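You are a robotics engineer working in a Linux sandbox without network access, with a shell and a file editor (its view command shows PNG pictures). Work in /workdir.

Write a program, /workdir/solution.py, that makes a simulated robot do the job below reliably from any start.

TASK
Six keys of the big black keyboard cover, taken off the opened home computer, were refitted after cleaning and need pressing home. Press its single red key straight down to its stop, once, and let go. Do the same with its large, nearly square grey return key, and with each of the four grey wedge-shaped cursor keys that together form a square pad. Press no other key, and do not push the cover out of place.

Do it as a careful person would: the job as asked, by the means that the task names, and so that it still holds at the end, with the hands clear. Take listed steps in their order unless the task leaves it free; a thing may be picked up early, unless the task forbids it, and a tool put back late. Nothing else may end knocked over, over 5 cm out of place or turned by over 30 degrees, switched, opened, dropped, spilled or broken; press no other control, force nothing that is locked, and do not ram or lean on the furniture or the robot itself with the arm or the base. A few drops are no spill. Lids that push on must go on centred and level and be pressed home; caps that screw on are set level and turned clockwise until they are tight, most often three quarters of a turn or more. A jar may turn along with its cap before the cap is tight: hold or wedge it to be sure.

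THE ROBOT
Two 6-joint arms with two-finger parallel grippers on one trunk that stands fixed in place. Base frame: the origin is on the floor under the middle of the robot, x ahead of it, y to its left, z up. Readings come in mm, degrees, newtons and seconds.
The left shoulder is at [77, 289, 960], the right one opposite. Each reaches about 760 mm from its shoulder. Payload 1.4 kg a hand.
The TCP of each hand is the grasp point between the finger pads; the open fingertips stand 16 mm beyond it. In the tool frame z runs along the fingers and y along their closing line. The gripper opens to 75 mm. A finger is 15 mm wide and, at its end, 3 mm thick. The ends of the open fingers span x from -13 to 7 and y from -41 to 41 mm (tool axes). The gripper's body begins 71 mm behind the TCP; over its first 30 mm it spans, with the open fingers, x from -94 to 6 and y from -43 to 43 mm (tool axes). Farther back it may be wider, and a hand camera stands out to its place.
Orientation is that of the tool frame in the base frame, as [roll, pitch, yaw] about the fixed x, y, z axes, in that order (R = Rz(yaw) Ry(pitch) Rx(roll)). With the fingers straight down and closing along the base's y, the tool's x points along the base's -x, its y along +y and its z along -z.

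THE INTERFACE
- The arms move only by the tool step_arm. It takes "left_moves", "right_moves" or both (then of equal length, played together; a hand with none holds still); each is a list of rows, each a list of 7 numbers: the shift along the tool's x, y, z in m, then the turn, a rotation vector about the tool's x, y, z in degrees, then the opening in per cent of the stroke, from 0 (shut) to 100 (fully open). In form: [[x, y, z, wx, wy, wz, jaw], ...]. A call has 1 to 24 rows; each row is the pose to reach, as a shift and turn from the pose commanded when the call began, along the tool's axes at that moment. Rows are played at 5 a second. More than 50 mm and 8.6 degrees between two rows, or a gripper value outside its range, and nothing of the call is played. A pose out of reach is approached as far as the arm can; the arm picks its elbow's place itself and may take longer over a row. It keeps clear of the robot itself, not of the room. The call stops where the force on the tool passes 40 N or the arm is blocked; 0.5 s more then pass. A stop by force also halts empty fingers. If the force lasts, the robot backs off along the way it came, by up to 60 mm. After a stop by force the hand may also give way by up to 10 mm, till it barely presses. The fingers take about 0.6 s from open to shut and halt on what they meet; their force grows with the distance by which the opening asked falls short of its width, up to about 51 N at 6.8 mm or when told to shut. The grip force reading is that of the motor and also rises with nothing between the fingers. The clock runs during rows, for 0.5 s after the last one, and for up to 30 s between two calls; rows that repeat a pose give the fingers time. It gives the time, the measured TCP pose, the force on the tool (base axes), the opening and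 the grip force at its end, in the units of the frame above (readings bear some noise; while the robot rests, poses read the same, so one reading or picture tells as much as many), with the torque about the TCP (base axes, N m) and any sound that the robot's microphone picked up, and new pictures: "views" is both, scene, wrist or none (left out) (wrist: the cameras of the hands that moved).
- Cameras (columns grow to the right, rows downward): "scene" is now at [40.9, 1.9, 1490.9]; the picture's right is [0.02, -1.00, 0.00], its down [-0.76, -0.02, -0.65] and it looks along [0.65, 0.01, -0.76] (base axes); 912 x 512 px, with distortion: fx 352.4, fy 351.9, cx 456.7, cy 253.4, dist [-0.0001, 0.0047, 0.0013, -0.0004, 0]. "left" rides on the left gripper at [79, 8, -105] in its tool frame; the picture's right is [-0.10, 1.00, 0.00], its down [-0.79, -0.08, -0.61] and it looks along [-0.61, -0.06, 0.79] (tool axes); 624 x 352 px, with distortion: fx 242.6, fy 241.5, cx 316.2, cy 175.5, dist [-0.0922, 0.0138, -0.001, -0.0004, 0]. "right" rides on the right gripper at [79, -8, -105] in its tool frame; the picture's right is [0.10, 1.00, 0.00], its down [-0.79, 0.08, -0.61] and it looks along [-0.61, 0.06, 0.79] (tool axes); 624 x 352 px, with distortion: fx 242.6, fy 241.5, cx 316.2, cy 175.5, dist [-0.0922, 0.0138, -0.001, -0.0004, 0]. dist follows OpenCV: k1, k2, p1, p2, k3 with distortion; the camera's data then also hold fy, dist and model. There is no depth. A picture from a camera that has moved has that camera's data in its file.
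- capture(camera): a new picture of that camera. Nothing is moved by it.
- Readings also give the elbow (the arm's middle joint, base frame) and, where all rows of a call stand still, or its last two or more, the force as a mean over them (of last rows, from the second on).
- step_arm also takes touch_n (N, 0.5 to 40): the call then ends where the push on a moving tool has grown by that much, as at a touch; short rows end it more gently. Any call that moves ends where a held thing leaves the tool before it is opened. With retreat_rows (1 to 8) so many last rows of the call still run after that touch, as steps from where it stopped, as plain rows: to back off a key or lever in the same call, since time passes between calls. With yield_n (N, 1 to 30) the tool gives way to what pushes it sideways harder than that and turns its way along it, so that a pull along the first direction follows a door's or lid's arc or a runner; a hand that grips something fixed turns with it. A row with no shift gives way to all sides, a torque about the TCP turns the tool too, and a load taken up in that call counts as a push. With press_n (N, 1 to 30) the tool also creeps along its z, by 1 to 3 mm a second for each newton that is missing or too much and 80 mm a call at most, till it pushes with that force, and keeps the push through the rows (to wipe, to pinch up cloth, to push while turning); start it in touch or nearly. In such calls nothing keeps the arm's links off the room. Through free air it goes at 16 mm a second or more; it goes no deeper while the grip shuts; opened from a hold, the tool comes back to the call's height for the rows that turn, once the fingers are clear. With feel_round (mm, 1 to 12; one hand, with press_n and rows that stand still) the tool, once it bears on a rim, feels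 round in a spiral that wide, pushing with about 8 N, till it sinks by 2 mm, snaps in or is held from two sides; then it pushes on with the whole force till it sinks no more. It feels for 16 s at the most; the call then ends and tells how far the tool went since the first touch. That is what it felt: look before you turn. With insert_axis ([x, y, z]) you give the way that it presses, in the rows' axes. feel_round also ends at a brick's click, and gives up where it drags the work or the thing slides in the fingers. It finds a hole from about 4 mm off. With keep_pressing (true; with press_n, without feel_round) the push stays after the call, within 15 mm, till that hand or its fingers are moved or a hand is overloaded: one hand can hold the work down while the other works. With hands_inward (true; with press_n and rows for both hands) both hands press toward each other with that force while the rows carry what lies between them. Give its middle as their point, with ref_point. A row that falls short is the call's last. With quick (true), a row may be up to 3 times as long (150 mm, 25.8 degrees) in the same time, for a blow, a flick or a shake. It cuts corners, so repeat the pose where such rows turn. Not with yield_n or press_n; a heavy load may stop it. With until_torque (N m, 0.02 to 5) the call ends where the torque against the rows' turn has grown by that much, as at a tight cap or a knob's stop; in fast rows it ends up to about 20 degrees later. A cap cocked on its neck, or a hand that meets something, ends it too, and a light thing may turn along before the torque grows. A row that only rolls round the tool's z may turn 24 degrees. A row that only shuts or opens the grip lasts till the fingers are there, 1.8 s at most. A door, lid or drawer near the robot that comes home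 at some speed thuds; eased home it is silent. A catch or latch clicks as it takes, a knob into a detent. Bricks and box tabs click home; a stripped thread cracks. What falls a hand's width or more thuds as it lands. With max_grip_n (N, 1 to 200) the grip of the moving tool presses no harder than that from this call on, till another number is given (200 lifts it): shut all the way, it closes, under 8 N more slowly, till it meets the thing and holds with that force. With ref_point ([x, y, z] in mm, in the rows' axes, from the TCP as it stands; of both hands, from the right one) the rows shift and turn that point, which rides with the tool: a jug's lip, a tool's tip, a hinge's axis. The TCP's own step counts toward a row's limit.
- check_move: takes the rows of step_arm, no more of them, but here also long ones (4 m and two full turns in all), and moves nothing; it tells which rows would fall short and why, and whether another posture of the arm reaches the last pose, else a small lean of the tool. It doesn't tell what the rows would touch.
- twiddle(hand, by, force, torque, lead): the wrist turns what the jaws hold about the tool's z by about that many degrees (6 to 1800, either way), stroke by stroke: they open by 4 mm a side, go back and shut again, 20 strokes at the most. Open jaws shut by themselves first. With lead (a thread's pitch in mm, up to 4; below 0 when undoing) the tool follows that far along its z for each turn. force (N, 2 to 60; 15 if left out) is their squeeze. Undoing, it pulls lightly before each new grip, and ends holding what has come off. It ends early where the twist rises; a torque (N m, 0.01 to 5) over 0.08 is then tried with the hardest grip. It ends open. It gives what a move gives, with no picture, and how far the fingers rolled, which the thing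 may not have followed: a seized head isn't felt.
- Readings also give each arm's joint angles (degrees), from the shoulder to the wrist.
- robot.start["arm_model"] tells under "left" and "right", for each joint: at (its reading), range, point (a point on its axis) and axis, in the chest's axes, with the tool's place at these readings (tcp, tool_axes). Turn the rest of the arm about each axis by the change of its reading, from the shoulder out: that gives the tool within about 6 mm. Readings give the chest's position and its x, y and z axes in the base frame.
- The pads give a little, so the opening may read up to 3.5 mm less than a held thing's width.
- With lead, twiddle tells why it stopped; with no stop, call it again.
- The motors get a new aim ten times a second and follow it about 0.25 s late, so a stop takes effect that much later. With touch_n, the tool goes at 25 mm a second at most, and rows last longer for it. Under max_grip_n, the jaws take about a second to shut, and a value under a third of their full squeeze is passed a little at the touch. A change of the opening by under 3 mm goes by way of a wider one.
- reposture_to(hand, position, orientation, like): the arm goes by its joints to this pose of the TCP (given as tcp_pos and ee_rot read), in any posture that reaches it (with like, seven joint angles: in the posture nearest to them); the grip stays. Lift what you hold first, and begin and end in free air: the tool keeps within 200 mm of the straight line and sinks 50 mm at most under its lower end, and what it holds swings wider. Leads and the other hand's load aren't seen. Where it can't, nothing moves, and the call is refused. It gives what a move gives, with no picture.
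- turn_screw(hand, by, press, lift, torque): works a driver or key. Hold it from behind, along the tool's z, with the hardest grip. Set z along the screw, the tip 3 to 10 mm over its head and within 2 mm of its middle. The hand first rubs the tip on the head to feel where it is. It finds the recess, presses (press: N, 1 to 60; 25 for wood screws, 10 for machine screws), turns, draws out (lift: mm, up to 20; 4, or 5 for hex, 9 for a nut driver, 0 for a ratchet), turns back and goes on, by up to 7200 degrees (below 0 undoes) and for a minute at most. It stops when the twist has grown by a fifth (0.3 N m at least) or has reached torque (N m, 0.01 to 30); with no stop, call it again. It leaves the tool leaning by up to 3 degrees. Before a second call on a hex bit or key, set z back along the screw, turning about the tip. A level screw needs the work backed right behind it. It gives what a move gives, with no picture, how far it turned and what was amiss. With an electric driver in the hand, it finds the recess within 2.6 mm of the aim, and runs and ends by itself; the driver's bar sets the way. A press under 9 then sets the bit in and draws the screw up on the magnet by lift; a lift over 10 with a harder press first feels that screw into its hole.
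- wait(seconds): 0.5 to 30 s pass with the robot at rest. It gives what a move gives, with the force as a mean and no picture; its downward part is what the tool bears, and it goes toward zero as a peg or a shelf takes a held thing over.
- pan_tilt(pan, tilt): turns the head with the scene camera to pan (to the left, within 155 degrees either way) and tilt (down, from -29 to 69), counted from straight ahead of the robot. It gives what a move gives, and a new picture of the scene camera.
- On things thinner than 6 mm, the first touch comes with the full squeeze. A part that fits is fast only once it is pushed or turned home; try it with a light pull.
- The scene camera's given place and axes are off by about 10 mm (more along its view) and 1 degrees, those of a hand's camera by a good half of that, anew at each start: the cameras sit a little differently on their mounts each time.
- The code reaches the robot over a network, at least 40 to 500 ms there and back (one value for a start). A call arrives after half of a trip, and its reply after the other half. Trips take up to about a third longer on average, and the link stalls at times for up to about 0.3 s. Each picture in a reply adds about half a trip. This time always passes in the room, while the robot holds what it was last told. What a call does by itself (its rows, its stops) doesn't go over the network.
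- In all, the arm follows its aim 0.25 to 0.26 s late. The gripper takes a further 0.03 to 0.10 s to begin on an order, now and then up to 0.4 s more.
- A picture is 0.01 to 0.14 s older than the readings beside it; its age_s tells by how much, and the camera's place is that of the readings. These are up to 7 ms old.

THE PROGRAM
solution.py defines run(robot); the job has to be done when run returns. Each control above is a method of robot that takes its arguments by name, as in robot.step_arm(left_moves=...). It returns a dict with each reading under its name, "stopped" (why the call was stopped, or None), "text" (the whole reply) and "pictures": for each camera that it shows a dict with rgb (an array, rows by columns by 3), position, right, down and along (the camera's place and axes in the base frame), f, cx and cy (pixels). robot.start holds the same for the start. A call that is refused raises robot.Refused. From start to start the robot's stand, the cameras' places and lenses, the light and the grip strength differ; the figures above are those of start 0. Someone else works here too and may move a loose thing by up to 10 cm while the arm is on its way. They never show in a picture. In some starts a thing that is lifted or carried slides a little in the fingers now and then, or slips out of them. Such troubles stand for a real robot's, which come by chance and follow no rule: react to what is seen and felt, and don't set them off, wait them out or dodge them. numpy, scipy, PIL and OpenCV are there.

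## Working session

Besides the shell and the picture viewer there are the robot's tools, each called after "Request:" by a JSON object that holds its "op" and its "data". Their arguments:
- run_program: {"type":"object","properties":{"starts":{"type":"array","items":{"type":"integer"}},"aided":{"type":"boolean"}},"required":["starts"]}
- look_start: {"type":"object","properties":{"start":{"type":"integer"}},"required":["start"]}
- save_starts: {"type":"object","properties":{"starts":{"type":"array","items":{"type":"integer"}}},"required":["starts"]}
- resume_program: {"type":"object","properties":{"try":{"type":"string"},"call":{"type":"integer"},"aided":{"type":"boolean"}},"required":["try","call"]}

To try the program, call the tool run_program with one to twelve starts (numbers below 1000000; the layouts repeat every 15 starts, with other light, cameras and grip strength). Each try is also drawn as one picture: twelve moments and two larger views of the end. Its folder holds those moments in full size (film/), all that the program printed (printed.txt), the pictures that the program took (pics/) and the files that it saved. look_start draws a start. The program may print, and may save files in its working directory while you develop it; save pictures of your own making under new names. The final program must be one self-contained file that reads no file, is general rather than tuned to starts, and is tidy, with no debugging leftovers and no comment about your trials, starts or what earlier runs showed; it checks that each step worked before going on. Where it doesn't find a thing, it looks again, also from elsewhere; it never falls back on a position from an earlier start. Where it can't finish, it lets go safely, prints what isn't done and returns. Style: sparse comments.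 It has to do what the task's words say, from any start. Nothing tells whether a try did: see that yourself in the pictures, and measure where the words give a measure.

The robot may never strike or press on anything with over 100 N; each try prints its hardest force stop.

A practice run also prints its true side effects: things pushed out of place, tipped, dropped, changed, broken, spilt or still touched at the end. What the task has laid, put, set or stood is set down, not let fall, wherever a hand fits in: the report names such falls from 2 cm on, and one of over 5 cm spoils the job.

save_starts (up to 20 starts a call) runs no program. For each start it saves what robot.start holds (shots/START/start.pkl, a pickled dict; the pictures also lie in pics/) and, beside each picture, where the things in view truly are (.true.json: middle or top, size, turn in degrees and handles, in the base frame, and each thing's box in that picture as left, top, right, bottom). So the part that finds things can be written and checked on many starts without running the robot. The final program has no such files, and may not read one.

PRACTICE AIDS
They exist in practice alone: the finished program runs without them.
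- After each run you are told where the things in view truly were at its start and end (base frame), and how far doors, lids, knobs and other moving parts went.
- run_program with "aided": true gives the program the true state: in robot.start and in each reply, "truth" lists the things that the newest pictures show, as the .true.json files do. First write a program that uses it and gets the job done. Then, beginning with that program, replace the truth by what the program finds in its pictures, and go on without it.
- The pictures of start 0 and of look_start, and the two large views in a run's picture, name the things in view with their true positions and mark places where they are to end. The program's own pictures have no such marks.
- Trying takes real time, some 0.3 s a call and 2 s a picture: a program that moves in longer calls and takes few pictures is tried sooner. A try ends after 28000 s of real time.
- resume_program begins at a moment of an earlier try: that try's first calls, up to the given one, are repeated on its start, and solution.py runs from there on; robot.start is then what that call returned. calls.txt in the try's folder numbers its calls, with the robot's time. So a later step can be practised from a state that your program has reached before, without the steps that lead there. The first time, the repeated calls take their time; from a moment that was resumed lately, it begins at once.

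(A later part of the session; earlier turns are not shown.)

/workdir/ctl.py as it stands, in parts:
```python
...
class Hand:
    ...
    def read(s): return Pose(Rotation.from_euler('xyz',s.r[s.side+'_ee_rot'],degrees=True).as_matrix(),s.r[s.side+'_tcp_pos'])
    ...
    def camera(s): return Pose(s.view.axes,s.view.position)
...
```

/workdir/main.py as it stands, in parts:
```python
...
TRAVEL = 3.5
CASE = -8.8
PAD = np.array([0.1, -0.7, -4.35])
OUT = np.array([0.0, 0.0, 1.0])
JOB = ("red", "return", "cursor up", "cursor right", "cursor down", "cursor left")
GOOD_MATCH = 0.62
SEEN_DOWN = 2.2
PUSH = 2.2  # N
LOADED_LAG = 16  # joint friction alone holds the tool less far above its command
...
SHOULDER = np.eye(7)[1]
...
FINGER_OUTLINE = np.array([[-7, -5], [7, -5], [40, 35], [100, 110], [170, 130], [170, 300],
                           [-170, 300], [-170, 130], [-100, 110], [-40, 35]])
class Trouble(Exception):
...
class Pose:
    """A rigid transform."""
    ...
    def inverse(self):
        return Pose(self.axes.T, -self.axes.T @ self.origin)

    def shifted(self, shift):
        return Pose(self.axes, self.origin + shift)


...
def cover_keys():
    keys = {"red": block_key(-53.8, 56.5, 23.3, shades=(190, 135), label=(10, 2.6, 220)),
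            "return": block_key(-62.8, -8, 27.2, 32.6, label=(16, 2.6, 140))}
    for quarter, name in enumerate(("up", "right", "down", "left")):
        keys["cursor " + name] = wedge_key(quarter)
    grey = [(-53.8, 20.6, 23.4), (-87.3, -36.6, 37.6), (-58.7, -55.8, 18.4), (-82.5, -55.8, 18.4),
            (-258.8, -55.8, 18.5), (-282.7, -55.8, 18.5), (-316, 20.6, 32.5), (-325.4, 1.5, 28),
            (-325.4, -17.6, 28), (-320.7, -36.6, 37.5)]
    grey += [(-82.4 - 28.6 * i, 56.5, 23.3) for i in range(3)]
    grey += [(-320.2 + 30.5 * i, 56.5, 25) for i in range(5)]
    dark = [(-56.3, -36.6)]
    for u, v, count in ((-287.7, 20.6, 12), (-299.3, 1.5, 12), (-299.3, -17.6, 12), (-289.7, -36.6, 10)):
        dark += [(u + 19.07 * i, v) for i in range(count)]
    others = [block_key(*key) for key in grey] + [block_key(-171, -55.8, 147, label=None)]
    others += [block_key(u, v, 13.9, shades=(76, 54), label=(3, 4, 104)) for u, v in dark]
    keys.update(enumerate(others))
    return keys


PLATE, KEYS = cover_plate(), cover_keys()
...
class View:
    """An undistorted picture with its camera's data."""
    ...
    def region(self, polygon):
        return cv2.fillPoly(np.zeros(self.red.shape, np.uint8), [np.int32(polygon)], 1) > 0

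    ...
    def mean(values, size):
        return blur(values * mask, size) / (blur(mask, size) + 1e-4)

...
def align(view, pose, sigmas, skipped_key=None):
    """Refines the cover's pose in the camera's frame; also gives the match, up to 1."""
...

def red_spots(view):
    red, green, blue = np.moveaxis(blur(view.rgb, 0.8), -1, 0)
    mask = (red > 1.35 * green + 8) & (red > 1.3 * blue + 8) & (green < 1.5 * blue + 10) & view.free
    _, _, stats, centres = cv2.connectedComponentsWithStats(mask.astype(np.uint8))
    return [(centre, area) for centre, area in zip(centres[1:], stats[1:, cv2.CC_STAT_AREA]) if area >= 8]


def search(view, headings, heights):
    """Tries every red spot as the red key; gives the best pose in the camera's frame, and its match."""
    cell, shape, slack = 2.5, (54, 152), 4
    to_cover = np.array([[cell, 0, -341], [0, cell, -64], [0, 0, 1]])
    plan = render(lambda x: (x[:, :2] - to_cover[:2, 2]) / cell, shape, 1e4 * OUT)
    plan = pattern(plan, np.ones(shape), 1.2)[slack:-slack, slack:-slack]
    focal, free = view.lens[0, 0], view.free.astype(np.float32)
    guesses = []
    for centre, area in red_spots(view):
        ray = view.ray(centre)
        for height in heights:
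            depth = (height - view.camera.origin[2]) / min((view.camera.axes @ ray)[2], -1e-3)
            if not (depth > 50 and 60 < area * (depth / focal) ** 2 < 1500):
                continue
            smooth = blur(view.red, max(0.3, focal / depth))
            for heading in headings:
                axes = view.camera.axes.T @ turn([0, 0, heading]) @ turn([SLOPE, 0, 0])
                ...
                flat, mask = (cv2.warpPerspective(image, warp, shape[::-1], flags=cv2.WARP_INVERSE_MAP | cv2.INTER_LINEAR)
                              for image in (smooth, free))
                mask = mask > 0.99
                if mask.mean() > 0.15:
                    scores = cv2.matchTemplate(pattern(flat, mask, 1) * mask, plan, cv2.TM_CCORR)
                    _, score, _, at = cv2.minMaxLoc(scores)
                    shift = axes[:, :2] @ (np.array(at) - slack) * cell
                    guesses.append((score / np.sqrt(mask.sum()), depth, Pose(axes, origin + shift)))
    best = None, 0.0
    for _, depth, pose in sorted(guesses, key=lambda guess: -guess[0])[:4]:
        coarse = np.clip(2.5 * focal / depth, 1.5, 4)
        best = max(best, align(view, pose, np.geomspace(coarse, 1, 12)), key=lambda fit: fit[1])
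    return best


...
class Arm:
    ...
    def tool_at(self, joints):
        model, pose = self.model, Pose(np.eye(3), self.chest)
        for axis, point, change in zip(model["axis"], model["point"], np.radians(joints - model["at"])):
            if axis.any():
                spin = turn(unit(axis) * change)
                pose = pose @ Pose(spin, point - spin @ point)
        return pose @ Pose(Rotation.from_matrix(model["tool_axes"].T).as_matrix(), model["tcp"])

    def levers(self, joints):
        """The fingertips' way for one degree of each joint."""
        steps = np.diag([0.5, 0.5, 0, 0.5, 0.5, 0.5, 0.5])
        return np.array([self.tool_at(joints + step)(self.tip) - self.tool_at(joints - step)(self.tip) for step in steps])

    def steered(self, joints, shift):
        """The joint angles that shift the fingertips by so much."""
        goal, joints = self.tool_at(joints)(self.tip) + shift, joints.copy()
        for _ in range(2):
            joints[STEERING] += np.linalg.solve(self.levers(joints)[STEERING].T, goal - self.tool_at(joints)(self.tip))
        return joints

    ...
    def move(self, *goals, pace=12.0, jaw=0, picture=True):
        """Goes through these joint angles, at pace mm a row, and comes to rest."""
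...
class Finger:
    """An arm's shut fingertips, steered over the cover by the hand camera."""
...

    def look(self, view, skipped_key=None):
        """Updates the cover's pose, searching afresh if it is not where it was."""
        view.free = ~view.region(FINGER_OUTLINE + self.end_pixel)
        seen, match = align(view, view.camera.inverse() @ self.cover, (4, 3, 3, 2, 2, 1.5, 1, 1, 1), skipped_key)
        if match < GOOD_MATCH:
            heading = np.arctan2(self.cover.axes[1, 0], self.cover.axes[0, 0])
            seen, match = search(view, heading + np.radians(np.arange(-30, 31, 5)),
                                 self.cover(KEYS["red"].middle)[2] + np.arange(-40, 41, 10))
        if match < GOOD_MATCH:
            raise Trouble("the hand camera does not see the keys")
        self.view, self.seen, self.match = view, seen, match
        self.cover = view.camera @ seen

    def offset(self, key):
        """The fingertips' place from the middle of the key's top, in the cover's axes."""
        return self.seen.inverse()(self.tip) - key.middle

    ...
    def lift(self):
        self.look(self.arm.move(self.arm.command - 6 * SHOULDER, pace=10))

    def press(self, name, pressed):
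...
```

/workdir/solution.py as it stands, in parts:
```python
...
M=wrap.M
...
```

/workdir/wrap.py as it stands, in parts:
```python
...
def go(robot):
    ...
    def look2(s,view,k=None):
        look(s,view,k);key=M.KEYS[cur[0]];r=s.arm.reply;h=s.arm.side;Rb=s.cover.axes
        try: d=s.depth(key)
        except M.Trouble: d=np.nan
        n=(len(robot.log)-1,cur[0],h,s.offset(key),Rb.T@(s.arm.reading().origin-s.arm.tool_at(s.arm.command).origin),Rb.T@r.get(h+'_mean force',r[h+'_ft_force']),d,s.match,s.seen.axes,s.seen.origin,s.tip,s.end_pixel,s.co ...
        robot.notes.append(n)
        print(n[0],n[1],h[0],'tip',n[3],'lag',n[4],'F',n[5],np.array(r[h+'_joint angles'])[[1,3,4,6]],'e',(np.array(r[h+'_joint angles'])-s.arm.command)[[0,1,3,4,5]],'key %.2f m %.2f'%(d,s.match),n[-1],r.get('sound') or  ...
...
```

View /workdir/v/a.png

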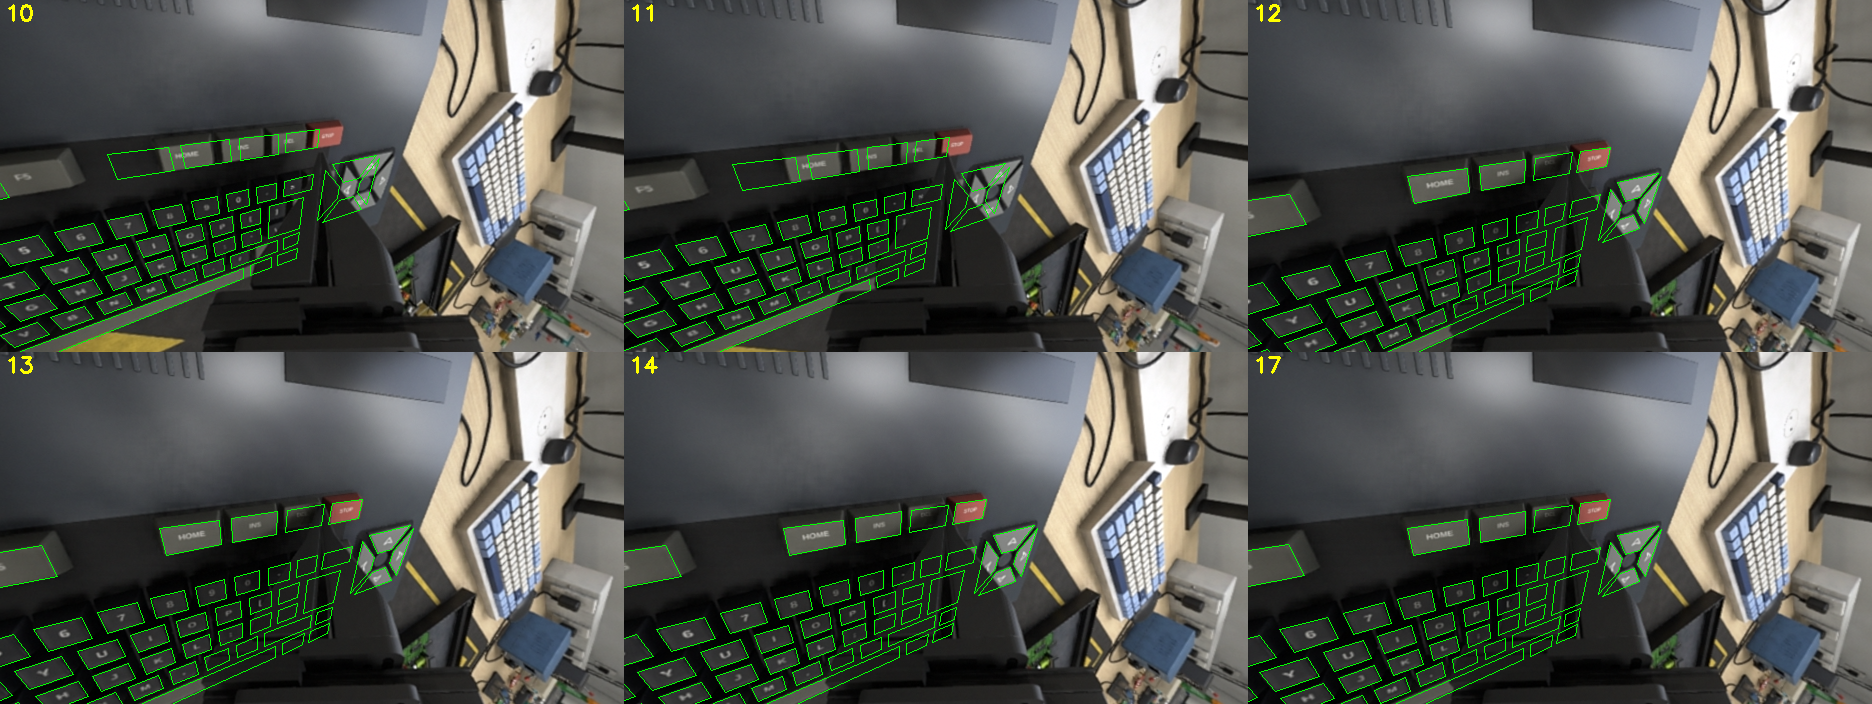

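```bash
cd /workdir && cat > t21.py <<'E'
import pickle,sys,numpy as np,time,collections
import main as M
np.set_printoptions(precision=2,suppress=True,linewidth=220)
sh=[(19.07,0),(-19.07,0),(38.1,0),(-38.1,0),(9.5,19.07),(-9.5,19.07),(9.5,-19.07),(-9.5,-19.07),(0,19.07),(0,-19.07)]
for run in sys.argv[1:]:
    L,notes=pickle.load(open(f'runs/{run}/log.pkl','rb'));seen=collections.Counter()
    for n in notes:
        h=n[3][2]
        kind='far' if h>70 else 'hover' if h>33 else 'near' if 5<h<17 else None
        if not kind or seen[n[1],kind]: continue
        seen[n[1],kind]+=1
        V=M.View(list(L[n[0]][2]['pictures'].values())[0]);V.free=~V.region(M.FINGER_OUTLINE+n[11]);P=M.Pose(n[8],n[9])
        t=time.time();res=[]
        for s in sh:
            Q,m=M.align(V,P.shifted(P.axes@[*s,0]),(3,2,1.5,1,1))
            back=np.linalg.norm(Q(M.KEYS['return'].middle)-P(M.KEYS['return'].middle))<3
            res.append(-m if back else m)
        print(run[4:],n[0],n[1][-5:],kind,'%.2f'%M.align(V,P,(1,1))[1],np.array(res),'%.2f'%((time.time()-t)/len(sh)))
E
python t21.py 012_start6 013_start9
```

```text
start6 8 red far 0.90 [0.58 0.52 0.58 0.42 0.26 0.23 0.26 0.29 0.21 0.22] 0.27
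start6 9 red hover 0.85 [0.64 0.57 0.64 0.47 0.36 0.34 0.35 0.38 0.36 0.35] 0.39
start6 11 red near 0.83 [0.66 0.56 0.67 0.47 0.34 0.32 0.35 0.38 0.34 0.36] 0.43
start6 16 eturn hover 0.84 [0.56 0.45 0.55 0.31 0.25 0.21 0.24 0.27 0.21 0.22] 0.31
start6 18 eturn near 0.79 [0.58 0.48 0.57 0.32 0.26 0.18 0.23 0.26 0.22 0.19] 0.37
start6 23 or up hover 0.83 [0.38 0.27 0.38 0.14 0.18 0.15 0.21 0.21 0.21 0.23] 0.37
start6 25 or up near 0.78 [0.4  0.28 0.35 0.12 0.19 0.17 0.19 0.15 0.23 0.24] 0.45
start6 29 right hover 0.86 [0.15 0.12 0.11 0.05 0.04 0.11 0.06 0.07 0.22 0.17] 0.32
start6 31 right near 0.86 [0.18 0.15 0.14 0.05 0.05 0.11 0.11 0.07 0.19 0.17] 0.39
start6 36  down hover 0.87 [0.13 0.16 0.15 0.05 0.04 0.08 0.08 0.07 0.17 0.14] 0.26
start6 38  down near 0.84 [0.2  0.1  0.16 0.08 0.1  0.1  0.09 0.09 0.2  0.18] 0.35
start6 42  left hover 0.82 [0.35 0.19 0.32 0.13 0.11 0.09 0.09 0.17 0.16 0.18] 0.34
start6 44  left near 0.74 [0.31 0.26 0.42 0.14 0.16 0.13 0.21 0.23 0.18 0.23] 0.36
start9 8 red far 0.67 [0.9  0.63 0.64 0.58 0.37 0.37 0.37 0.41 0.3  0.31] 0.32
start9 9 red hover 0.68 [0.9  0.65 0.67 0.69 0.35 0.34 0.4  0.4  0.3  0.27] 0.40
start9 11 red near 0.67 [0.87 0.67 0.63 0.77 0.32 0.34 0.39 0.4  0.28 0.29] 0.38
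start9 19 eturn hover 0.86 [0.62 0.6  0.59 0.53 0.34 0.33 0.33 0.35 0.3  0.31] 0.48
start9 21 eturn near 0.80 [0.59 0.57 0.57 0.52 0.3  0.28 0.34 0.35 0.28 0.31] 0.54
start9 25 or up hover 0.87 [0.49 0.43 0.47 0.35 0.26 0.25 0.18 0.2  0.29 0.18] 0.42
start9 26 or up near 0.83 [0.48 0.45 0.45 0.37 0.24 0.23 0.13 0.16 0.26 0.09] 0.43
start9 32 right hover 0.84 [0.36 0.26 0.35 0.16 0.18 0.16 0.13 0.13 0.25 0.16] 0.45
start9 34 right near 0.77 [0.34 0.22 0.34 0.15 0.16 0.15 0.03 0.07 0.21 0.09] 0.43
start9 38  down hover 0.86 [0.44 0.36 0.42 0.24 0.22 0.19 0.25 0.26 0.26 0.28] 0.48
start9 41  down near 0.82 [0.42 0.31 0.4  0.17 0.19 0.18 0.24 0.25 0.26 0.29] 0.50
start9 45  left hover 0.88 [0.53 0.48 0.51 0.42 0.27 0.25 0.3  0.33 0.27 0.3 ] 0.49
start9 47  left near 0.83 [0.51 0.47 0.48 0.41 0.23 0.23 0.23 0.27 0.28 0.25] 0.54
```

```bash
cd /workdir && python - <<'E'
s=open('main.py').read()
s=s.replace('''CASE = -8.8
''','''PITCH = 19.07
CASE = -8.8
''')
s=s.replace("u + 19.07 * i","u + PITCH * i")
s=s.replace('''GOOD_MATCH = 0.62
SEEN_DOWN = 2.2
''','''GOOD_MATCH, SURE_MATCH = 0.58, 0.8
SEEN_DOWN = 2.0
''')
s=s.replace('''def red_spots(view):
''','''def best(fits):
    return max(fits, key=lambda fit: fit[1])


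def best_along_rows(view, pose):
    """Evenly spaced keys also fit whole keys apart; the true place matches best."""
    return best(align(view, pose.shifted(keys * PITCH * pose.axes[:, 0]), (2, 1.5, 1, 1)) for keys in range(-3, 4))


def red_spots(view):
''')
s=s.replace('''    best = None, 0.0
    for _, depth, pose in sorted(guesses, key=lambda guess: -guess[0])[:4]:
        coarse = np.clip(2.5 * focal / depth, 1.5, 4)
        best = max(best, align(view, pose, np.geomspace(coarse, 1, 12)), key=lambda fit: fit[1])
    return best
''','''    fits = [align(view, pose, np.geomspace(np.clip(2.5 * focal / depth, 1.5, 4), 1, 12))
            for _, depth, pose in sorted(guesses, key=lambda guess: -guess[0])[:4]]
    return best(fits + [(None, 0.0)])
''')
a=s.index("    def look(self, view");b=s.index("    def offset(self")
s=s[:a]+'''    def look(self, view, near_key=None):
        """Updates the cover's pose. Close over a key the fit is only followed; elsewhere it is also challenged."""
        view.free = ~view.region(FINGER_OUTLINE + self.end_pixel)
        fit = align(view, view.camera.inverse() @ self.cover, (4, 3, 3, 2, 2, 1.5, 1, 1, 1), near_key)
        if not near_key:
            fit = best_along_rows(view, fit[0])
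        if fit[1] < (GOOD_MATCH if near_key else SURE_MATCH):
            heading = np.arctan2(self.cover.axes[1, 0], self.cover.axes[0, 0])
            fit = best([fit, search(view, heading + np.radians(np.arange(-30, 31, 5)),
                                    self.cover(KEYS["red"].middle)[2] + np.arange(-40, 41, 10))])
        if fit[1] < GOOD_MATCH:
            raise Trouble("the hand camera does not see the keys")
        self.view, self.seen = view, fit[0]
        self.cover = view.camera @ self.seen

'''+s[b:]
open('main.py','w').write(s)
w=open('wrap.py').read()
w=w.replace("look(s,view,k);","look(s,view,k);s.match=M.align(view,s.seen,(1,),k)[1];")
open('wrap.py','w').write(w)
E
cat > t22.py <<'E'
# offline: perturb the predicted pose and see whether look() returns to the truth
import pickle,sys,numpy as np,time,collections,types
import main as M
np.set_printoptions(precision=1,suppress=True,linewidth=220)
rng=np.random.default_rng(int(sys.argv[1]))
for run in sys.argv[2:]:
    L,notes=pickle.load(open(f'runs/{run}/log.pkl','rb'));seen=collections.Counter()
    for n in notes:
        h=n[3][2]
        kind='far' if h>70 else 'hover' if h>33 else None
        if not kind or seen[n[1],kind]: continue
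        seen[n[1],kind]+=1
        V=M.View(list(L[n[0]][2]['pictures'].values())[0]);P=M.Pose(n[8],n[9])
        F=M.Finger(None);F.end_pixel=n[11];F.cover=V.camera@P;F.look(V);C=F.cover;res=[];t=time.time()
        for s in [(14,0),(-14,3),(-57,0),(57,2),(-95,0),(76,0),rng.uniform(-70,70,2),rng.uniform(-30,30,2)]:
            F.cover=C.shifted(C.axes@[*s,0])
            try: F.look(V);res.append('%.0f'%np.linalg.norm(F.cover(M.KEYS['return'].middle)-C(M.KEYS['return'].middle)))
            except M.Trouble: res.append('T')
        print(run[4:],n[0],n[1][-5:],kind,'%.0f'%np.linalg.norm((V.camera@P).origin-C.origin),res,'%.1f s'%((time.time()-t)/8),flush=True)
E
(OMP_NUM_THREADS=1 python t22.py 1 013_start9 > a.txt & OMP_NUM_THREADS=1 python t22.py 2 012_start6 > b.txt; wait; cat a.txt b.txt)
```

```text
start9 8 red far 19 ['0', '0', '0', '0', '0', '0', '0', '0'] 3.9 s
start9 9 red hover 19 ['0', '0', '0', '0', '0', '0', '0', '0'] 4.4 s
start9 19 eturn hover 0 ['0', '0', '0', '0', '0', '0', '0', '0'] 5.3 s
start9 25 or up hover 0 ['0', '0', '0', '0', '0', '0', '0', '0'] 4.4 s
start9 32 right hover 0 ['0', '0', '0', '0', '0', '0', '0', '0'] 5.2 s
start9 38  down hover 0 ['0', '0', '0', '0', '0', '0', '0', '0'] 4.7 s
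start9 45  left hover 0 ['0', '0', '0', '0', '0', '0', '0', '0'] 5.7 s
start6 8 red far 0 ['0', '0', '0', '0', '0', '0', '0', '0'] 3.4 s
start6 9 red hover 0 ['0', '0', '0', '0', '0', '0', '0', '0'] 4.8 s
start6 16 eturn hover 0 ['0', '0', '0', '0', '0', '0', '0', '0'] 4.6 s
start6 23 or up hover 0 ['0', '0', '0', '0', '0', '0', '0', '0'] 5.0 s
start6 29 right hover 0 ['T', 'T', 'T', '0', 'T', 'T', 'T', 'T'] 1.7 s
start6 36  down hover 0 ['T', '0', 'T', '0', 'T', 'T', '0', 'T'] 1.5 s
start6 42  left hover 0 ['0', '0', '0', '0', '0', '0', '0', '0'] 3.9 s
```

```bash
cd /workdir && cat > t23.py <<'E'
import pickle,sys,numpy as np,time,collections,types
import main as M
np.set_printoptions(precision=1,suppress=True,linewidth=220)
S={'now':(4,3,3,2,2,1.5,1,1,1),'wide':(8,6,6,4,4,3,2,2,1.5,1,1)}
tot=collections.defaultdict(list);nat=[]
for run in sys.argv[1:]:
    L,notes=pickle.load(open(f'runs/{run}/log.pkl','rb'));seen=collections.Counter();last=None
    for n in notes:
        V=M.View(list(L[n[0]][2]['pictures'].values())[0]);P=M.Pose(n[8],n[9]);C=V.camera@P;k=M.KEYS[n[1]]
        if last: nat.append(np.linalg.norm(C(k.middle)-last(k.middle)))
        last=C
        if n[3][2]<33 or seen[n[1]] or n[1] not in('cursor right','cursor down'): continue
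        seen[n[1]]+=1;V.free=~V.region(M.FINGER_OUTLINE+n[11])
        for r in(8,13,20):
          for a in np.arange(6)*np.pi/3:
            for name,sc in S.items():
                Q,m=M.align(V,P.shifted(P.axes@[r*np.cos(a),r*np.sin(a),0]),sc)
                tot[name,r].append(np.linalg.norm(Q(k.middle)-P(k.middle))<1.5)
print({k:round(np.mean(v),2) for k,v in tot.items()},np.percentile(nat,[50,90,99,100]))
E
(OMP_NUM_THREADS=1 python t23.py 012_start3 012_start4 012_start5 > a.txt & OMP_NUM_THREADS=1 python t23.py 012_start6 012_start7 012_start8 > b.txt; wait; cat a.txt b.txt)
```

```text
{('now', 8): np.float64(1.0), ('wide', 8): np.float64(1.0), ('now', 13): np.float64(0.06), ('wide', 13): np.float64(0.86), ('now', 20): np.float64(0.0), ('wide', 20): np.float64(0.0)} [1.  2.8 4.6 6.1]
{('now', 8): np.float64(0.94), ('wide', 8): np.float64(1.0), ('now', 13): np.float64(0.06), ('wide', 13): np.float64(0.86), ('now', 20): np.float64(0.0), ('wide', 20): np.float64(0.0)} [ 1.2  2.6  6.3 13.2]
```

```bash
cd /workdir && python - <<'E'
s=open('main.py').read()
a=s.index("        fit = align(view, view.camera.inverse() @ self.cover");b=s.index("        if fit[1] < GOOD_MATCH:\n")
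s=s[:a]+'''        expected = view.camera.inverse() @ self.cover
        fit = align(view, expected, (4, 3, 3, 2, 2, 1.5, 1, 1, 1), near_key)
        if fit[1] < (GOOD_MATCH if near_key else SURE_MATCH):
            headings = np.arctan2(self.cover.axes[1, 0], self.cover.axes[0, 0]) + np.radians(np.arange(-30, 31, 5))
            heights = self.cover(KEYS["red"].middle)[2] + np.arange(-40, 41, 10)
            fit = best([fit, align(view, expected, np.geomspace(10, 1, 14)), search(view, headings, heights)])
        if not near_key:
            fit = best_along_rows(view, fit[0])
'''+s[b:]
open('main.py','w').write(s)
E
cat > solution.py <<'E'
import sys; sys.path.insert(0,'/workdir')
import wrap
def run(robot): wrap.go(robot)
E
(OMP_NUM_THREADS=1 python t22.py 1 012_start4 > a.txt & OMP_NUM_THREADS=1 python t22.py 2 012_start6 > b.txt; wait; cat a.txt b.txt); ls runs/012_start6 runs/012_start6/pics | head -30; head -c 900 runs/012_start6/calls.txt
```

```text
start4 8 red far 0 ['0', '0', '0', '0', '0', '0', '0', '0'] 6.1 s
start4 9 red hover 0 ['0', '0', '0', '0', '0', '0', '0', '0'] 9.2 s
start4 15 eturn hover 0 ['0', '0', '0', '0', '0', '0', '0', '0'] 6.3 s
start4 21 or up hover 0 ['0', '0', '0', '0', '0', '0', '0', '0'] 6.7 s
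start4 28 right hover 0 ['0', '0', 'T', 'T', 'T', 'T', 'T', 'T'] 4.2 s
start4 34  down hover 0 ['0', '0', '0', '0', '0', '0', '0', '0'] 4.0 s
start4 41  left hover 0 ['0', '0', '0', '0', '0', '0', '0', '0'] 5.0 s
start6 8 red far 0 ['0', '0', '0', '0', '0', '0', '0', '0'] 6.7 s
start6 9 red hover 0 ['0', '0', '0', '0', '0', '0', '0', '0'] 9.5 s
start6 16 eturn hover 0 ['0', '0', '0', '0', '0', '0', '0', '0'] 5.9 s
start6 23 or up hover 0 ['0', '0', '0', '0', '0', '0', '0', '0'] 6.3 s
start6 29 right hover 0 ['0', '0', 'T', '4', 'T', 'T', 'T', 'T'] 3.2 s
start6 36  down hover 0 ['0', '0', 'T', '3', 'T', 'T', 'T', 'T'] 1.8 s
start6 42  left hover 0 ['0', '0', '0', '0', '0', '0', '0', '0'] 5.5 s
runs/012_start6:
calls.txt
film
film.png
log.pkl
pics
printed.txt
solution.py
trace.txt

runs/012_start6/pics:
000_left.json
000_left.png
000_right.json
000_right.png
000_scene.json
000_scene.png
003_scene.json
003_scene.png
006_right.json
006_right.png
007_right.json
007_right.png
009_right.json
009_right.png
011_right.json
011_right.png
012_right.json
012_right.png
014_right.json
1 1.6 s reposture_to
2 3.1 s reposture_to
3 4.3 s pan_tilt
4 18.5 s reposture_to
5 19.7 s step_arm
6 21.4 s step_arm
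7 23.4 s reposture_to
8 26.0 s step_arm
9 30.4 s step_arm
10 33.4 s step_arm
11 36.0 s step_arm
12 38.3 s step_arm
13 42.0 s step_arm
14 44.3 s step_arm
15 48.2 s step_arm
16 52.6 s step_arm
17 55.1 s step_arm
18 57.6 s step_arm
19 59.7 s step_arm
20 63.1 s step_arm
21 65.4 s step_arm
22 69.0 s step_arm
23 73.6 s step_arm
24 76.5 s step_arm
25 79.0 s step_arm
26 83.0 s step_arm
27 85.4 s step_arm
28 89.3 s step_arm
29 93.7 s step_arm
30 96.5 s step_arm
31 99.2 s step_arm
32 101.6 s step_arm
33 105.5 s step_arm
34 107.9 s step_arm
35 111.8 s step_arm
36 116.1 s step_arm
37 118.9 s step_arm
38 121.2 s step_arm
39 124.6 s step_arm
40 126.6 s step_arm
41 130.0 s step_arm
42 133.4 s step_arm
43 136.2 s step_arm
44 138.4 s step_arm
45 140.5 s step_arm
46 143.9 s step_arm
47 145.
```

```bash
cd /workdir && sed -n '1,40p' main.py && sed -n '/^class Finger/,$p' main.py && python -m pyflakes main.py; awk 'length>120' main.py
```

```text
"""Presses the keyboard cover's red key, return key and four cursor keys to their stops, once each.

A drawn model of the cover is fitted to the pictures: first to the head camera's, then to those
of the hand camera, which steers the shut fingertips onto each key and sees the key sink.
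"""
import cv2
import numpy as np
from scipy.optimize import least_squares
from scipy.spatial.transform import Rotation

# The cover's frame, in mm: u along the key rows, v to the back, w out of the keys.
# Its origin is over the middle of the cursor pad, level with the tops of the main keys.
SLOPE = np.radians(11.1)
TRAVEL = 3.5
PITCH = 19.07
CASE = -8.8
PAD = np.array([0.1, -0.7, -4.35])
OUT = np.array([0.0, 0.0, 1.0])

JOB = ("red", "return", "cursor up", "cursor right", "cursor down", "cursor left")
GOOD_MATCH, SURE_MATCH = 0.58, 0.8
SEEN_DOWN = 2.0
PUSH = 2.2  # N
LOADED_LAG = 16  # joint friction alone holds the tool less far above its command

STIFFNESS = np.array([80, 80, 80, 80, 20, 20, 20])  # N m per radian
SHOULDER = np.eye(7)[1]
STEERING = [1, 4, 5]  # shoulder and wrist: the other joints' friction would swallow small steps

HEAD_POSES = ((0, 52), (25, 55), (-25, 55), (0, 40), (0, 65))
VIEWPOINTS = ((-100, 0, 110), (-170, -30, 150), (-40, -30, 150))
PARKED = (-30, 5, 0, 90, 85, 90, -30)
RAISED_POSTURES = ((15, 0, 0, 100, -10, 90, 0), (35, 0, 0, 100, -10, 90, 0), (-10, 0, 0, 100, 10, 90, 0),
                   (15, 0, 0, 100, -35, 90, 0), (15, 0, 0, 100, -10, 90, 60), (15, 0, 0, 100, -10, 90, -60))
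FINGER_OUTLINE = np.array([[-7, -5], [7, -5], [40, 35], [100, 110], [170, 130], [170, 300],
                           [-170, 300], [-170, 130], [-100, 110], [-40, 35]])


class Trouble(Exception):
    pass
class Finger:
    """An arm's shut fingertips, steered over the cover by the hand camera."""

    def __init__(self, arm):
        self.arm = arm
        self.end_pixel = self.tip = None
        self.view = self.cover = self.seen = None

    def calibrate(self):
        """Finds the fingertips in the camera's frame; the gap of the open fingers gives their distance."""
        arm = self.arm
        for joints in RAISED_POSTURES:
            try:
                arm.take_posture(joints)
            except arm.robot.Refused:
                continue
            apart = finger_ends(arm.move(arm.command, jaw=100), 2)
            gap = arm.reply[arm.side + "_gripper_width"] + 3.5
            view = arm.move(arm.command)
            shut = finger_ends(view, 1)
            if apart is None or shut is None or np.linalg.norm(apart.mean(0) - shut[0]) > 3:
                continue
            depth = gap / np.linalg.norm(np.subtract(*view.ray(apart)))
            if 120 < depth < 160:
                mount = arm.reading().inverse() @ view.camera
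                arm.tip = mount(view.ray(shut[0]) * depth) - [5.5, 0, 0]
                self.end_pixel, self.tip = shut[0], mount.inverse()(arm.tip)
                return
        raise Trouble("the fingertips could not be made out")

    def look(self, view, near_key=None):
        """Updates the cover's pose. Close over a key the fit is only followed; elsewhere it is also challenged."""
        view.free = ~view.region(FINGER_OUTLINE + self.end_pixel)
        expected = view.camera.inverse() @ self.cover
        fit = align(view, expected, (4, 3, 3, 2, 2, 1.5, 1, 1, 1), near_key)
        if fit[1] < (GOOD_MATCH if near_key else SURE_MATCH):
            headings = np.arctan2(self.cover.axes[1, 0], self.cover.axes[0, 0]) + np.radians(np.arange(-30, 31, 5))
            heights = self.cover(KEYS["red"].middle)[2] + np.arange(-40, 41, 10)
            fit = best([fit, align(view, expected, np.geomspace(10, 1, 14)), search(view, headings, heights)])
        if not near_key:
            fit = best_along_rows(view, fit[0])
        if fit[1] < GOOD_MATCH:
            raise Trouble("the hand camera does not see the keys")
        self.view, self.seen = view, fit[0]
        self.cover = view.camera @ self.seen

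    def offset(self, key):
        """The fingertips' place from the middle of the key's top, in the cover's axes."""
        return self.seen.inverse()(self.tip) - key.middle

    def depth(self, key):
        return key_depth(self.view, self.seen, key)

    def towards(self, key, offset):
        return self.arm.steered(self.arm.command, self.cover.axes @ (offset - self.offset(key)))

    def come_over(self, cover):
        arm = self.arm
        self.cover = cover
        arm.take_posture(arm.joints_for(cover, VIEWPOINTS[0] + 60 * OUT))
        for point in VIEWPOINTS:
            view = arm.move(arm.joints_for(cover, np.array(point)), pace=20)
            try:
                return self.look(view)
            except Trouble as trouble:
                failure = trouble
        raise failure

    def line_up(self, key):
        """Brings the tips close over the key's middle, from the front so that no joint turns back."""
        arm = self.arm
        for _ in range(4):
            on_key = arm.joints_for(self.cover, key.middle)
            self.look(arm.move(*(arm.steered(on_key, self.cover.axes @ way) for way in ([0, -14, 58], [0, -8, 34]))))
            for goal in ([0, -2, 24], [0, 0, 14], [0, 0, 11]):
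                if np.linalg.norm(self.offset(key)[:2]) > 18:
                    break
                self.look(arm.move(self.towards(key, goal), pace=5), key)
                aside, above = np.linalg.norm(self.offset(key)[:2]), self.offset(key)[2]
                if above < 17 and aside < (2 if goal[2] > 11 else 3) or above < 3 and aside < 5:
                    return
            self.lift()
        raise Trouble("the fingertips could not be lined up with the key")

    def push(self, key):
        """Pushes the key until it is seen down and goes no farther; tells whether it is."""
        arm, inward = self.arm, -self.cover.axes[:, 2]
        at_stop = self.towards(key, -TRAVEL * OUT)
        self.look(arm.move(at_stop, arm.loaded(at_stop, PUSH * inward), pace=4), key)
        for _ in range(5):
            height = self.offset(key)[2]
            self.look(arm.move(arm.loaded(arm.command, 0.6 * inward)), key)
            lag = (arm.tool_at(arm.command).origin - arm.reading().origin) @ inward
            if height - self.offset(key)[2] < 0.4 and lag > LOADED_LAG and self.depth(key) > SEEN_DOWN:
                return True
        return False

    def lift(self):
        self.look(self.arm.move(self.arm.command - 6 * SHOULDER, pace=10))

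    def press(self, name, pressed):
        key = KEYS[name]
        self.line_up(key)
        pressed[name] = False
        pressed[name] = self.push(key)
        self.lift()
        if self.offset(key)[2] < 5 or self.depth(key) > SEEN_DOWN:
            print(f"The {name} key was not seen to come back up.")


def park(robot, arms):
    """Takes the hands clear of the desk and out of the head camera's view."""
    for arm in arms:
        try:
            arm.park()
        except (Trouble, robot.Refused) as trouble:
            print(f"The {arm.side} arm could not be parked: {trouble}")


def run(robot):
    arms = [Arm(robot, side) for side in ("left", "right")]
    fingers = {arm: Finger(arm) for arm in arms}
    pressed = {}
    park(robot, arms)
    for _ in range(3):
        try:
            cover = find_cover(robot)
            finger = fingers[min(arms, key=lambda arm: arm.awkwardness(cover))]
            if finger.tip is None:
                finger.calibrate()
            finger.come_over(cover)
            for name in JOB:
                if name not in pressed:
                    finger.press(name, pressed)
        except (Trouble, robot.Refused) as trouble:
            print(f"Trouble: {trouble}")
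        park(robot, arms)
        if len(pressed) == len(JOB):
            break
    for name in JOB:
        if not pressed.get(name):
            print(f"Not done: the {name} key " + ("was not seen at its stop." if name in pressed else "was not pressed."))
    if all(pressed.get(name) for name in JOB):
        print("All six keys were pressed to their stops and let go.")
                flat, mask = (cv2.warpPerspective(image, warp, shape[::-1], flags=cv2.WARP_INVERSE_MAP | cv2.INTER_LINEAR)
        return np.array([self.tool_at(joints + step)(self.tip) - self.tool_at(joints - step)(self.tip) for step in steps])
            print(f"Not done: the {name} key " + ("was not seen at its stop." if name in pressed else "was not pressed."))
python3.13: No module named pyflakes
```

```bash
cd /workdir && python - <<'E'
s=open('main.py').read()
def rep(a,b):
    global s
    assert s.count(a)==1,a
    s=s.replace(a,b)
rep('''    def lift(self):
        self.look(self.arm.move(self.arm.command - 6 * SHOULDER, pace=10))
''','''    def lift(self, key):
        for _ in range(3):
            self.look(self.arm.move(self.arm.command - 6 * SHOULDER, pace=10))
            if self.offset(key)[2] > 15:
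                return
        raise Trouble("the fingertips did not come clear of the key")
''')
rep('''            self.lift()
        raise''','''            self.lift(key)
        raise''')
rep('''        self.lift()
        if self.offset(key)[2] < 5 or self.depth(key) > SEEN_DOWN:
''','''        self.lift(key)
        if self.depth(key) > SEEN_DOWN:
''')
rep('''    def press(self, name, pressed):
''','''    def press(self, name, pressed):
        """Notes the key as tried before touching it, so that it is never pressed twice."""
''')
rep('''                flat, mask = (cv2.warpPerspective(image, warp, shape[::-1], flags=cv2.WARP_INVERSE_MAP | cv2.INTER_LINEAR)
                              for image in (smooth, free))
''','''                flat, mask = (cv2.warpPerspective(image, warp, shape[::-1], flags=flags) for image in (smooth, free))
''')
rep('''    guesses = []
''','''    flags, guesses = cv2.WARP_INVERSE_MAP | cv2.INTER_LINEAR, []
''')
rep('''        return np.array([self.tool_at(joints + step)(self.tip) - self.tool_at(joints - step)(self.tip) for step in steps])
''','''        return np.array([self.tip_at(joints + step) - self.tip_at(joints - step) for step in steps])
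''')
rep('''    def levers(self''','''    def tip_at(self, joints):
        return self.tool_at(joints)(self.tip)

    def levers(self''')
rep("self.tool_at(joints)(self.tip) + shift","self.tip_at(joints) + shift")
rep("goal - self.tool_at(joints)(self.tip)","goal - self.tip_at(joints)")
rep('''            print(f"Not done: the {name} key " + ("was not seen at its stop." if name in pressed else "was not pressed."))
''','''            print(f"Not done: the {name} key was not", "seen at its stop." if name in pressed else "pressed.")
''')
rep('''SEEN_DOWN = 2.0
''','''SEEN_DOWN = 2.0  # mm
''')
rep('''LOADED_LAG = 16  # joint''','''LOADED_LAG = 16  # mm; joint''')
open('main.py','w').write(s)
E
awk 'length>120' main.py; cp main.py solution.py; python -c "import solution"; ls -l solution.py
```

```text
-rw-r--r-- 1 agent agent 27439 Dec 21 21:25 solution.py
```

Request:
{"op": "run_program", "data": {"starts": [102,103,104], "aided": false}}

```text
start 102: the program ran to its end; ended at 201 s after 60 calls; force stops 0; side effects: none; picture: runs/014_start102/film.png
truly, at the start (base frame, mm): computer second stop key middle [669.0, -13.0, 802.0], slid to -0.0 (shut 0.0, open 4.0); computer return key middle [619.0, -52.0, 790.0], slid to -0.0 (shut 0.0, open 4.0); computer cursor up key middle [685.0, -75.0, 793.0], slid to -0.0 (shut 0.0, open 4.0); computer cursor right key middle [685.0, -106.0, 789.0], slid to -0.0 (shut 0.0, open 4.0); computer cursor down key middle [654.0, -106.0, 785.0], slid to -0.0 (shut 0.0, open 4.0); computer cursor left key middle [654.0, -75.0, 789.0], slid to -0.0 (shut 0.0, open 4.0); computer second shift key middle [415.0, 108.0, 784.0], slid to -0.0 (shut 0.0, open 4.0); computer ctrl key middle [425.0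, 125.0, 788.0], slid to -0.0 (shut 0.0, open 4.0); computer tab key middle [438.0, 138.0, 791.0], slid to -0.0 (shut 0.0, open 4.0); computer letter a key middle [443.0, 106.0, 788.0], slid to -0.0 (shut 0.0, open 4.0); computer letter z key middle [437.0, 86.0, 784.0], slid to -0.0 (shut 0.0, open 4.0); computer caps key middle [429.0, 68.0, 780.0], slid to -0.0 (shut 0.0, open 4.0); computer esc key middle [458.0, 145.0, 795.0], slid to -0.0 (shut 0.0, open 4.0); computer letter q key middle [457.0, 120.0, 791.0], slid to -0.0 (shut 0.0, open 4.0); computer letter s key middle [457.0, 93.0, 788.0], slid to -0.0 (shut 0.0, open 4.0); computer letter x key middle [451.0, 73.0, 784.0], slid to -0.0 (shut 0.0, open 4.0)
truly, at the end (base frame, mm): computer second stop key middle [670.0, -13.0, 802.0], slid to -0.0 (shut 0.0, open 4.0); computer return key middle [619.0, -52.0, 790.0], slid to -0.0 (shut 0.0, open 4.0); computer cursor up key middle [685.0, -74.0, 793.0], slid to -0.0 (shut 0.0, open 4.0); computer cursor right key middle [686.0, -105.0, 789.0], slid to -0.0 (shut 0.0, open 4.0); computer cursor down key middle [655.0, -105.0, 785.0], slid to -0.0 (shut 0.0, open 4.0); computer cursor left key middle [655.0, -75.0, 789.0], slid to -0.0 (shut 0.0, open 4.0); video adapter cover middle [393.0, -421.0, 776.0], turned -37.0 degrees; game cartridge middle [412.0, 411.0, 758.0], turned -93.0 degrees; game cartridge middle [507.0, 413.0, 758.0], turned -92.0 degrees; opened home computer middle [503.0, -340.0, 789.0], turned -37.0 degrees; computer function one key middle [480.0, 173.0, 802.0], slid to -0.0 (shut 0.0, open 4.0); computer tab key middle [438.0, 138.0, 791.0], slid to -0.0 (shut 0.0, open 4.0); computer esc key middle [458.0, 145.0, 795.0],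 slid to -0.0 (shut 0.0, open 4.0); computer ctrl key middle [425.0, 125.0, 788.0], slid to -0.0 (shut 0.0, open 4.0); program cartridge middle [602.0, 406.0, 758.0], turned -88.0 degrees; computer function two key middle [502.0, 152.0, 802.0], slid to -0.0 (shut 0.0, open 4.0)
truly, parts that move: computer second stop key slides from 0 (shut) to 4 (open) mm: -0 at the start, -0 to 3.5 on the way, -0 at the end; computer return key slides from 0 (shut) to 4 (open) mm: -0 at the start, -0 to 3.5 on the way, -0 at the end; computer cursor up key slides from 0 (shut) to 4 (open) mm: -0 at the start, -0 to 3.5 on the way, -0 at the end; computer cursor right key slides from 0 (shut) to 4 (open) mm: -0 at the start, -0 to 3.5 on the way, -0 at the end; computer cursor down key slides from 0 (shut) to 4 (open) mm: -0 at the start, -0 to 3.5 on the way, -0 at the end; computer cursor left key slides from 0 (shut) to 4 (open) mm: -0 at the start, -0 to 3.5 on the way, -0 at the end; computer second shift key slides from 0 (shut) to 4 (open) mm: -0 at the start, -0 to -0 on the way, -0 at the end; computer ctrl key slides from 0 (shut) to 4 (open) mm: -0 at the start, -0 to -0 on the way, -0 at the end
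All six keys were pressed to their stops and let go.

start 103: the program ran to its end; ended at 191 s after 53 calls; force stops 0; side effects: none; picture: runs/014_start103/film.png
truly, at the start (base frame, mm): computer second stop key middle [619.0, 87.0, 802.0], slid to -0.0 (shut 0.0, open 4.0); computer return key middle [569.0, 48.0, 790.0], slid to -0.0 (shut 0.0, open 4.0); computer cursor up key middle [635.0, 25.0, 793.0], slid to -0.0 (shut 0.0, open 4.0); computer cursor right key middle [635.0, -6.0, 789.0], slid to -0.0 (shut 0.0, open 4.0); computer cursor down key middle [605.0, -6.0, 785.0], slid to -0.0 (shut 0.0, open 4.0); computer cursor left key middle [604.0, 25.0, 789.0], slid to -0.0 (shut 0.0, open 4.0); computer caps key middle [379.0, 168.0, 780.0], slid to -0.0 (shut 0.0, open 4.0); computer second shift key middle [365.0, 208.0, 784.0], slid to -0.0 (shut 0.0, open 4.0); computer letter z key middle [387.0, 186.0, 784.0], slid to -0.0 (shut 0.0, open 4.0); computer code key middle [396.0, 151.0, 780.0], slid to -0.0 (shut 0.0, open 4.0); computer letter x key middle [401.0, 173.0, 784.0], slid to -0.0 (shut 0.0, open 4.0); computer ctrl key middle [375.0, 225.0, 788.0], slid to -0.0 (shut 0.0, open 4.0); computer letter a key middle [394.0, 206.0, 788.0], slid to -0.0 (shut 0.0, open 4.0); computer letter s key middle [407.0, 193.0, 788.0], slid to -0.0 (shut 0.0, open 4.0); computer letter c key middle [414.0, 160.0, 784.0], slid to -0.0 (shut 0.0, open 4.0); computer tab key middle [388.0, 238.0, 791.0], slid to -0.0 (shut 0.0, open 4.0)
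truly, at the end (base frame, mm): computer second stop key middle [620.0, 87.0, 802.0], slid to -0.0 (shut 0.0, open 4.0); computer return key middle [569.0, 48.0, 790.0], slid to -0.0 (shut 0.0, open 4.0); computer cursor up key middle [636.0, 26.0, 793.0], slid to -0.0 (shut 0.0, open 4.0); computer cursor right key middle [636.0, -5.0, 789.0], slid to -0.0 (shut 0.0, open 4.0); computer cursor down key middle [605.0, -5.0, 785.0], slid to -0.0 (shut 0.0, open 4.0); computer cursor left key middle [605.0, 26.0, 789.0], slid to -0.0 (shut 0.0, open 4.0); game cartridge middle [362.0, 511.0, 758.0], turned -93.0 degrees; video adapter cover middle [343.0, -321.0, 776.0], turned -37.0 degrees; computer function one key middle [430.0, 273.0, 802.0], slid to -0.0 (shut 0.0, open 4.0); computer tab key middle [388.0, 238.0, 791.0], slid to -0.0 (shut 0.0, open 4.0); game cartridge middle [457.0, 513.0, 758.0], turned -92.0 degrees; computer esc key middle [408.0, 245.0, 795.0], slid to -0.0 (shut 0.0, open 4.0); computer ctrl key middle [375.0, 225.0, 788.0], slid to -0.0 (shut 0.0, open 4.0); computer function two key middle [452.0, 252.0, 802.0], slid to -0.0 (shut 0.0, open 4.0); computer second shift key middle [366.0, 208.0, 784.0], slid to -0.0 (shut 0.0, open 4.0); computer letter q key middle [407.0, 220.0, 791.0], slid to -0.0 (shut 0.0, open 4.0)
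truly, parts that move: computer second stop key slides from 0 (shut) to 4 (open) mm: -0 at the start, -0 to 3.5 on the way, -0 at the end; computer return key slides from 0 (shut) to 4 (open) mm: -0 at the start, -0 to 3.5 on the way, -0 at the end; computer cursor up key slides from 0 (shut) to 4 (open) mm: -0 at the start, -0 to 3.5 on the way, -0 at the end; computer cursor right key slides from 0 (shut) to 4 (open) mm: -0 at the start, -0 to 3.5 on the way, -0 at the end; computer cursor down key slides from 0 (shut) to 4 (open) mm: -0 at the start, -0 to 3.5 on the way, -0 at the end; computer cursor left key slides from 0 (shut) to 4 (open) mm: -0 at the start, -0 to 3.5 on the way, -0 at the end; computer caps key slides from 0 (shut) to 4 (open) mm: -0 at the start, -0 to -0 on the way, -0 at the end; computer second shift key slides from 0 (shut) to 4 (open) mm: -0 at the start, -0 to -0 on the way, -0 at the end
All six keys were pressed to their stops and let go.

start 104: the program ran to its end; ended at 189 s after 54 calls; force stops 0; side effects: none; picture: runs/014_start104/film.png
truly, at the start (base frame, mm): computer second stop key middle [619.0, 37.0, 802.0], slid to -0.0 (shut 0.0, open 4.0); computer return key middle [569.0, -2.0, 790.0], slid to -0.0 (shut 0.0, open 4.0); computer cursor up key middle [635.0, -25.0, 793.0], slid to -0.0 (shut 0.0, open 4.0); computer cursor right key middle [635.0, -56.0, 789.0], slid to -0.0 (shut 0.0, open 4.0); computer cursor down key middle [604.0, -56.0, 785.0], slid to -0.0 (shut 0.0, open 4.0); computer cursor left key middle [604.0, -25.0, 789.0], slid to -0.0 (shut 0.0, open 4.0); computer second shift key middle [365.0, 158.0, 784.0], slid to -0.0 (shut 0.0, open 4.0); computer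 ctrl key middle [375.0, 175.0, 788.0], slid to -0.0 (shut 0.0, open 4.0); computer letter z key middle [387.0, 136.0, 784.0], slid to -0.0 (shut 0.0, open 4.0); computer letter a key middle [393.0, 156.0, 788.0], slid to -0.0 (shut 0.0, open 4.0); computer tab key middle [388.0, 188.0, 791.0], slid to -0.0 (shut 0.0, open 4.0); computer caps key middle [379.0, 118.0, 780.0], slid to -0.0 (shut 0.0, open 4.0); computer letter q key middle [407.0, 170.0, 791.0], slid to -0.0 (shut 0.0, open 4.0); computer letter s key middle [407.0, 143.0, 788.0], slid to -0.0 (shut 0.0, open 4.0); computer letter x key middle [401.0, 123.0, 784.0], slid to -0.0 (shut 0.0, open 4.0); computer esc key middle [408.0, 195.0, 795.0], slid to -0.0 (shut 0.0, open 4.0)
truly, at the end (base frame, mm): computer second stop key middle [620.0, 37.0, 802.0], slid to -0.0 (shut 0.0, open 4.0); computer return key middle [569.0, -2.0, 790.0], slid to -0.0 (shut 0.0, open 4.0); computer cursor up key middle [635.0, -24.0, 793.0], slid to -0.0 (shut 0.0, open 4.0); computer cursor right key middle [636.0, -55.0, 789.0], slid to -0.0 (shut 0.0, open 4.0); computer cursor down key middle [605.0, -55.0, 785.0], slid to -0.0 (shut 0.0, open 4.0); computer cursor left key middle [605.0, -25.0, 789.0], slid to -0.0 (shut 0.0, open 4.0); video adapter cover middle [343.0, -371.0, 776.0], turned -37.0 degrees; game cartridge middle [362.0, 461.0, 758.0], turned -93.0 degrees; game cartridge middle [457.0, 463.0, 758.0], turned -92.0 degrees; opened home computer middle [453.0, -290.0, 789.0], turned -37.0 degrees; computer function one key middle [430.0, 223.0, 802.0], slid to -0.0 (shut 0.0, open 4.0); computer tab key middle [388.0, 188.0, 791.0], slid to -0.0 (shut 0.0, open 4.0); computer esc key middle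 [408.0, 195.0, 795.0], slid to -0.0 (shut 0.0, open 4.0); computer ctrl key middle [375.0, 175.0, 788.0], slid to -0.0 (shut 0.0, open 4.0); computer function two key middle [452.0, 202.0, 802.0], slid to -0.0 (shut 0.0, open 4.0); computer letter q key middle [407.0, 170.0, 791.0], slid to -0.0 (shut 0.0, open 4.0)
truly, parts that move: computer second stop key slides from 0 (shut) to 4 (open) mm: -0 at the start, -0 to 3.5 on the way, -0 at the end; computer return key slides from 0 (shut) to 4 (open) mm: -0 at the start, -0 to 3.5 on the way, -0 at the end; computer cursor up key slides from 0 (shut) to 4 (open) mm: -0 at the start, -0 to 3.5 on the way, -0 at the end; computer cursor right key slides from 0 (shut) to 4 (open) mm: -0 at the start, -0 to 3.5 on the way, -0 at the end; computer cursor down key slides from 0 (shut) to 4 (open) mm: -0 at the start, -0 to 3.5 on the way, -0 at the end; computer cursor left key slides from 0 (shut) to 4 (open) mm: -0 at the start, -0 to 3.5 on the way, -0 at the end; computer second shift key slides from 0 (shut) to 4 (open) mm: -0 at the start, -0 to -0 on the way, -0 at the end; computer ctrl key slides from 0 (shut) to 4 (open) mm: -0 at the start, -0 to -0 on the way, -0 at the end
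All six keys were pressed to their stops and let go.
```

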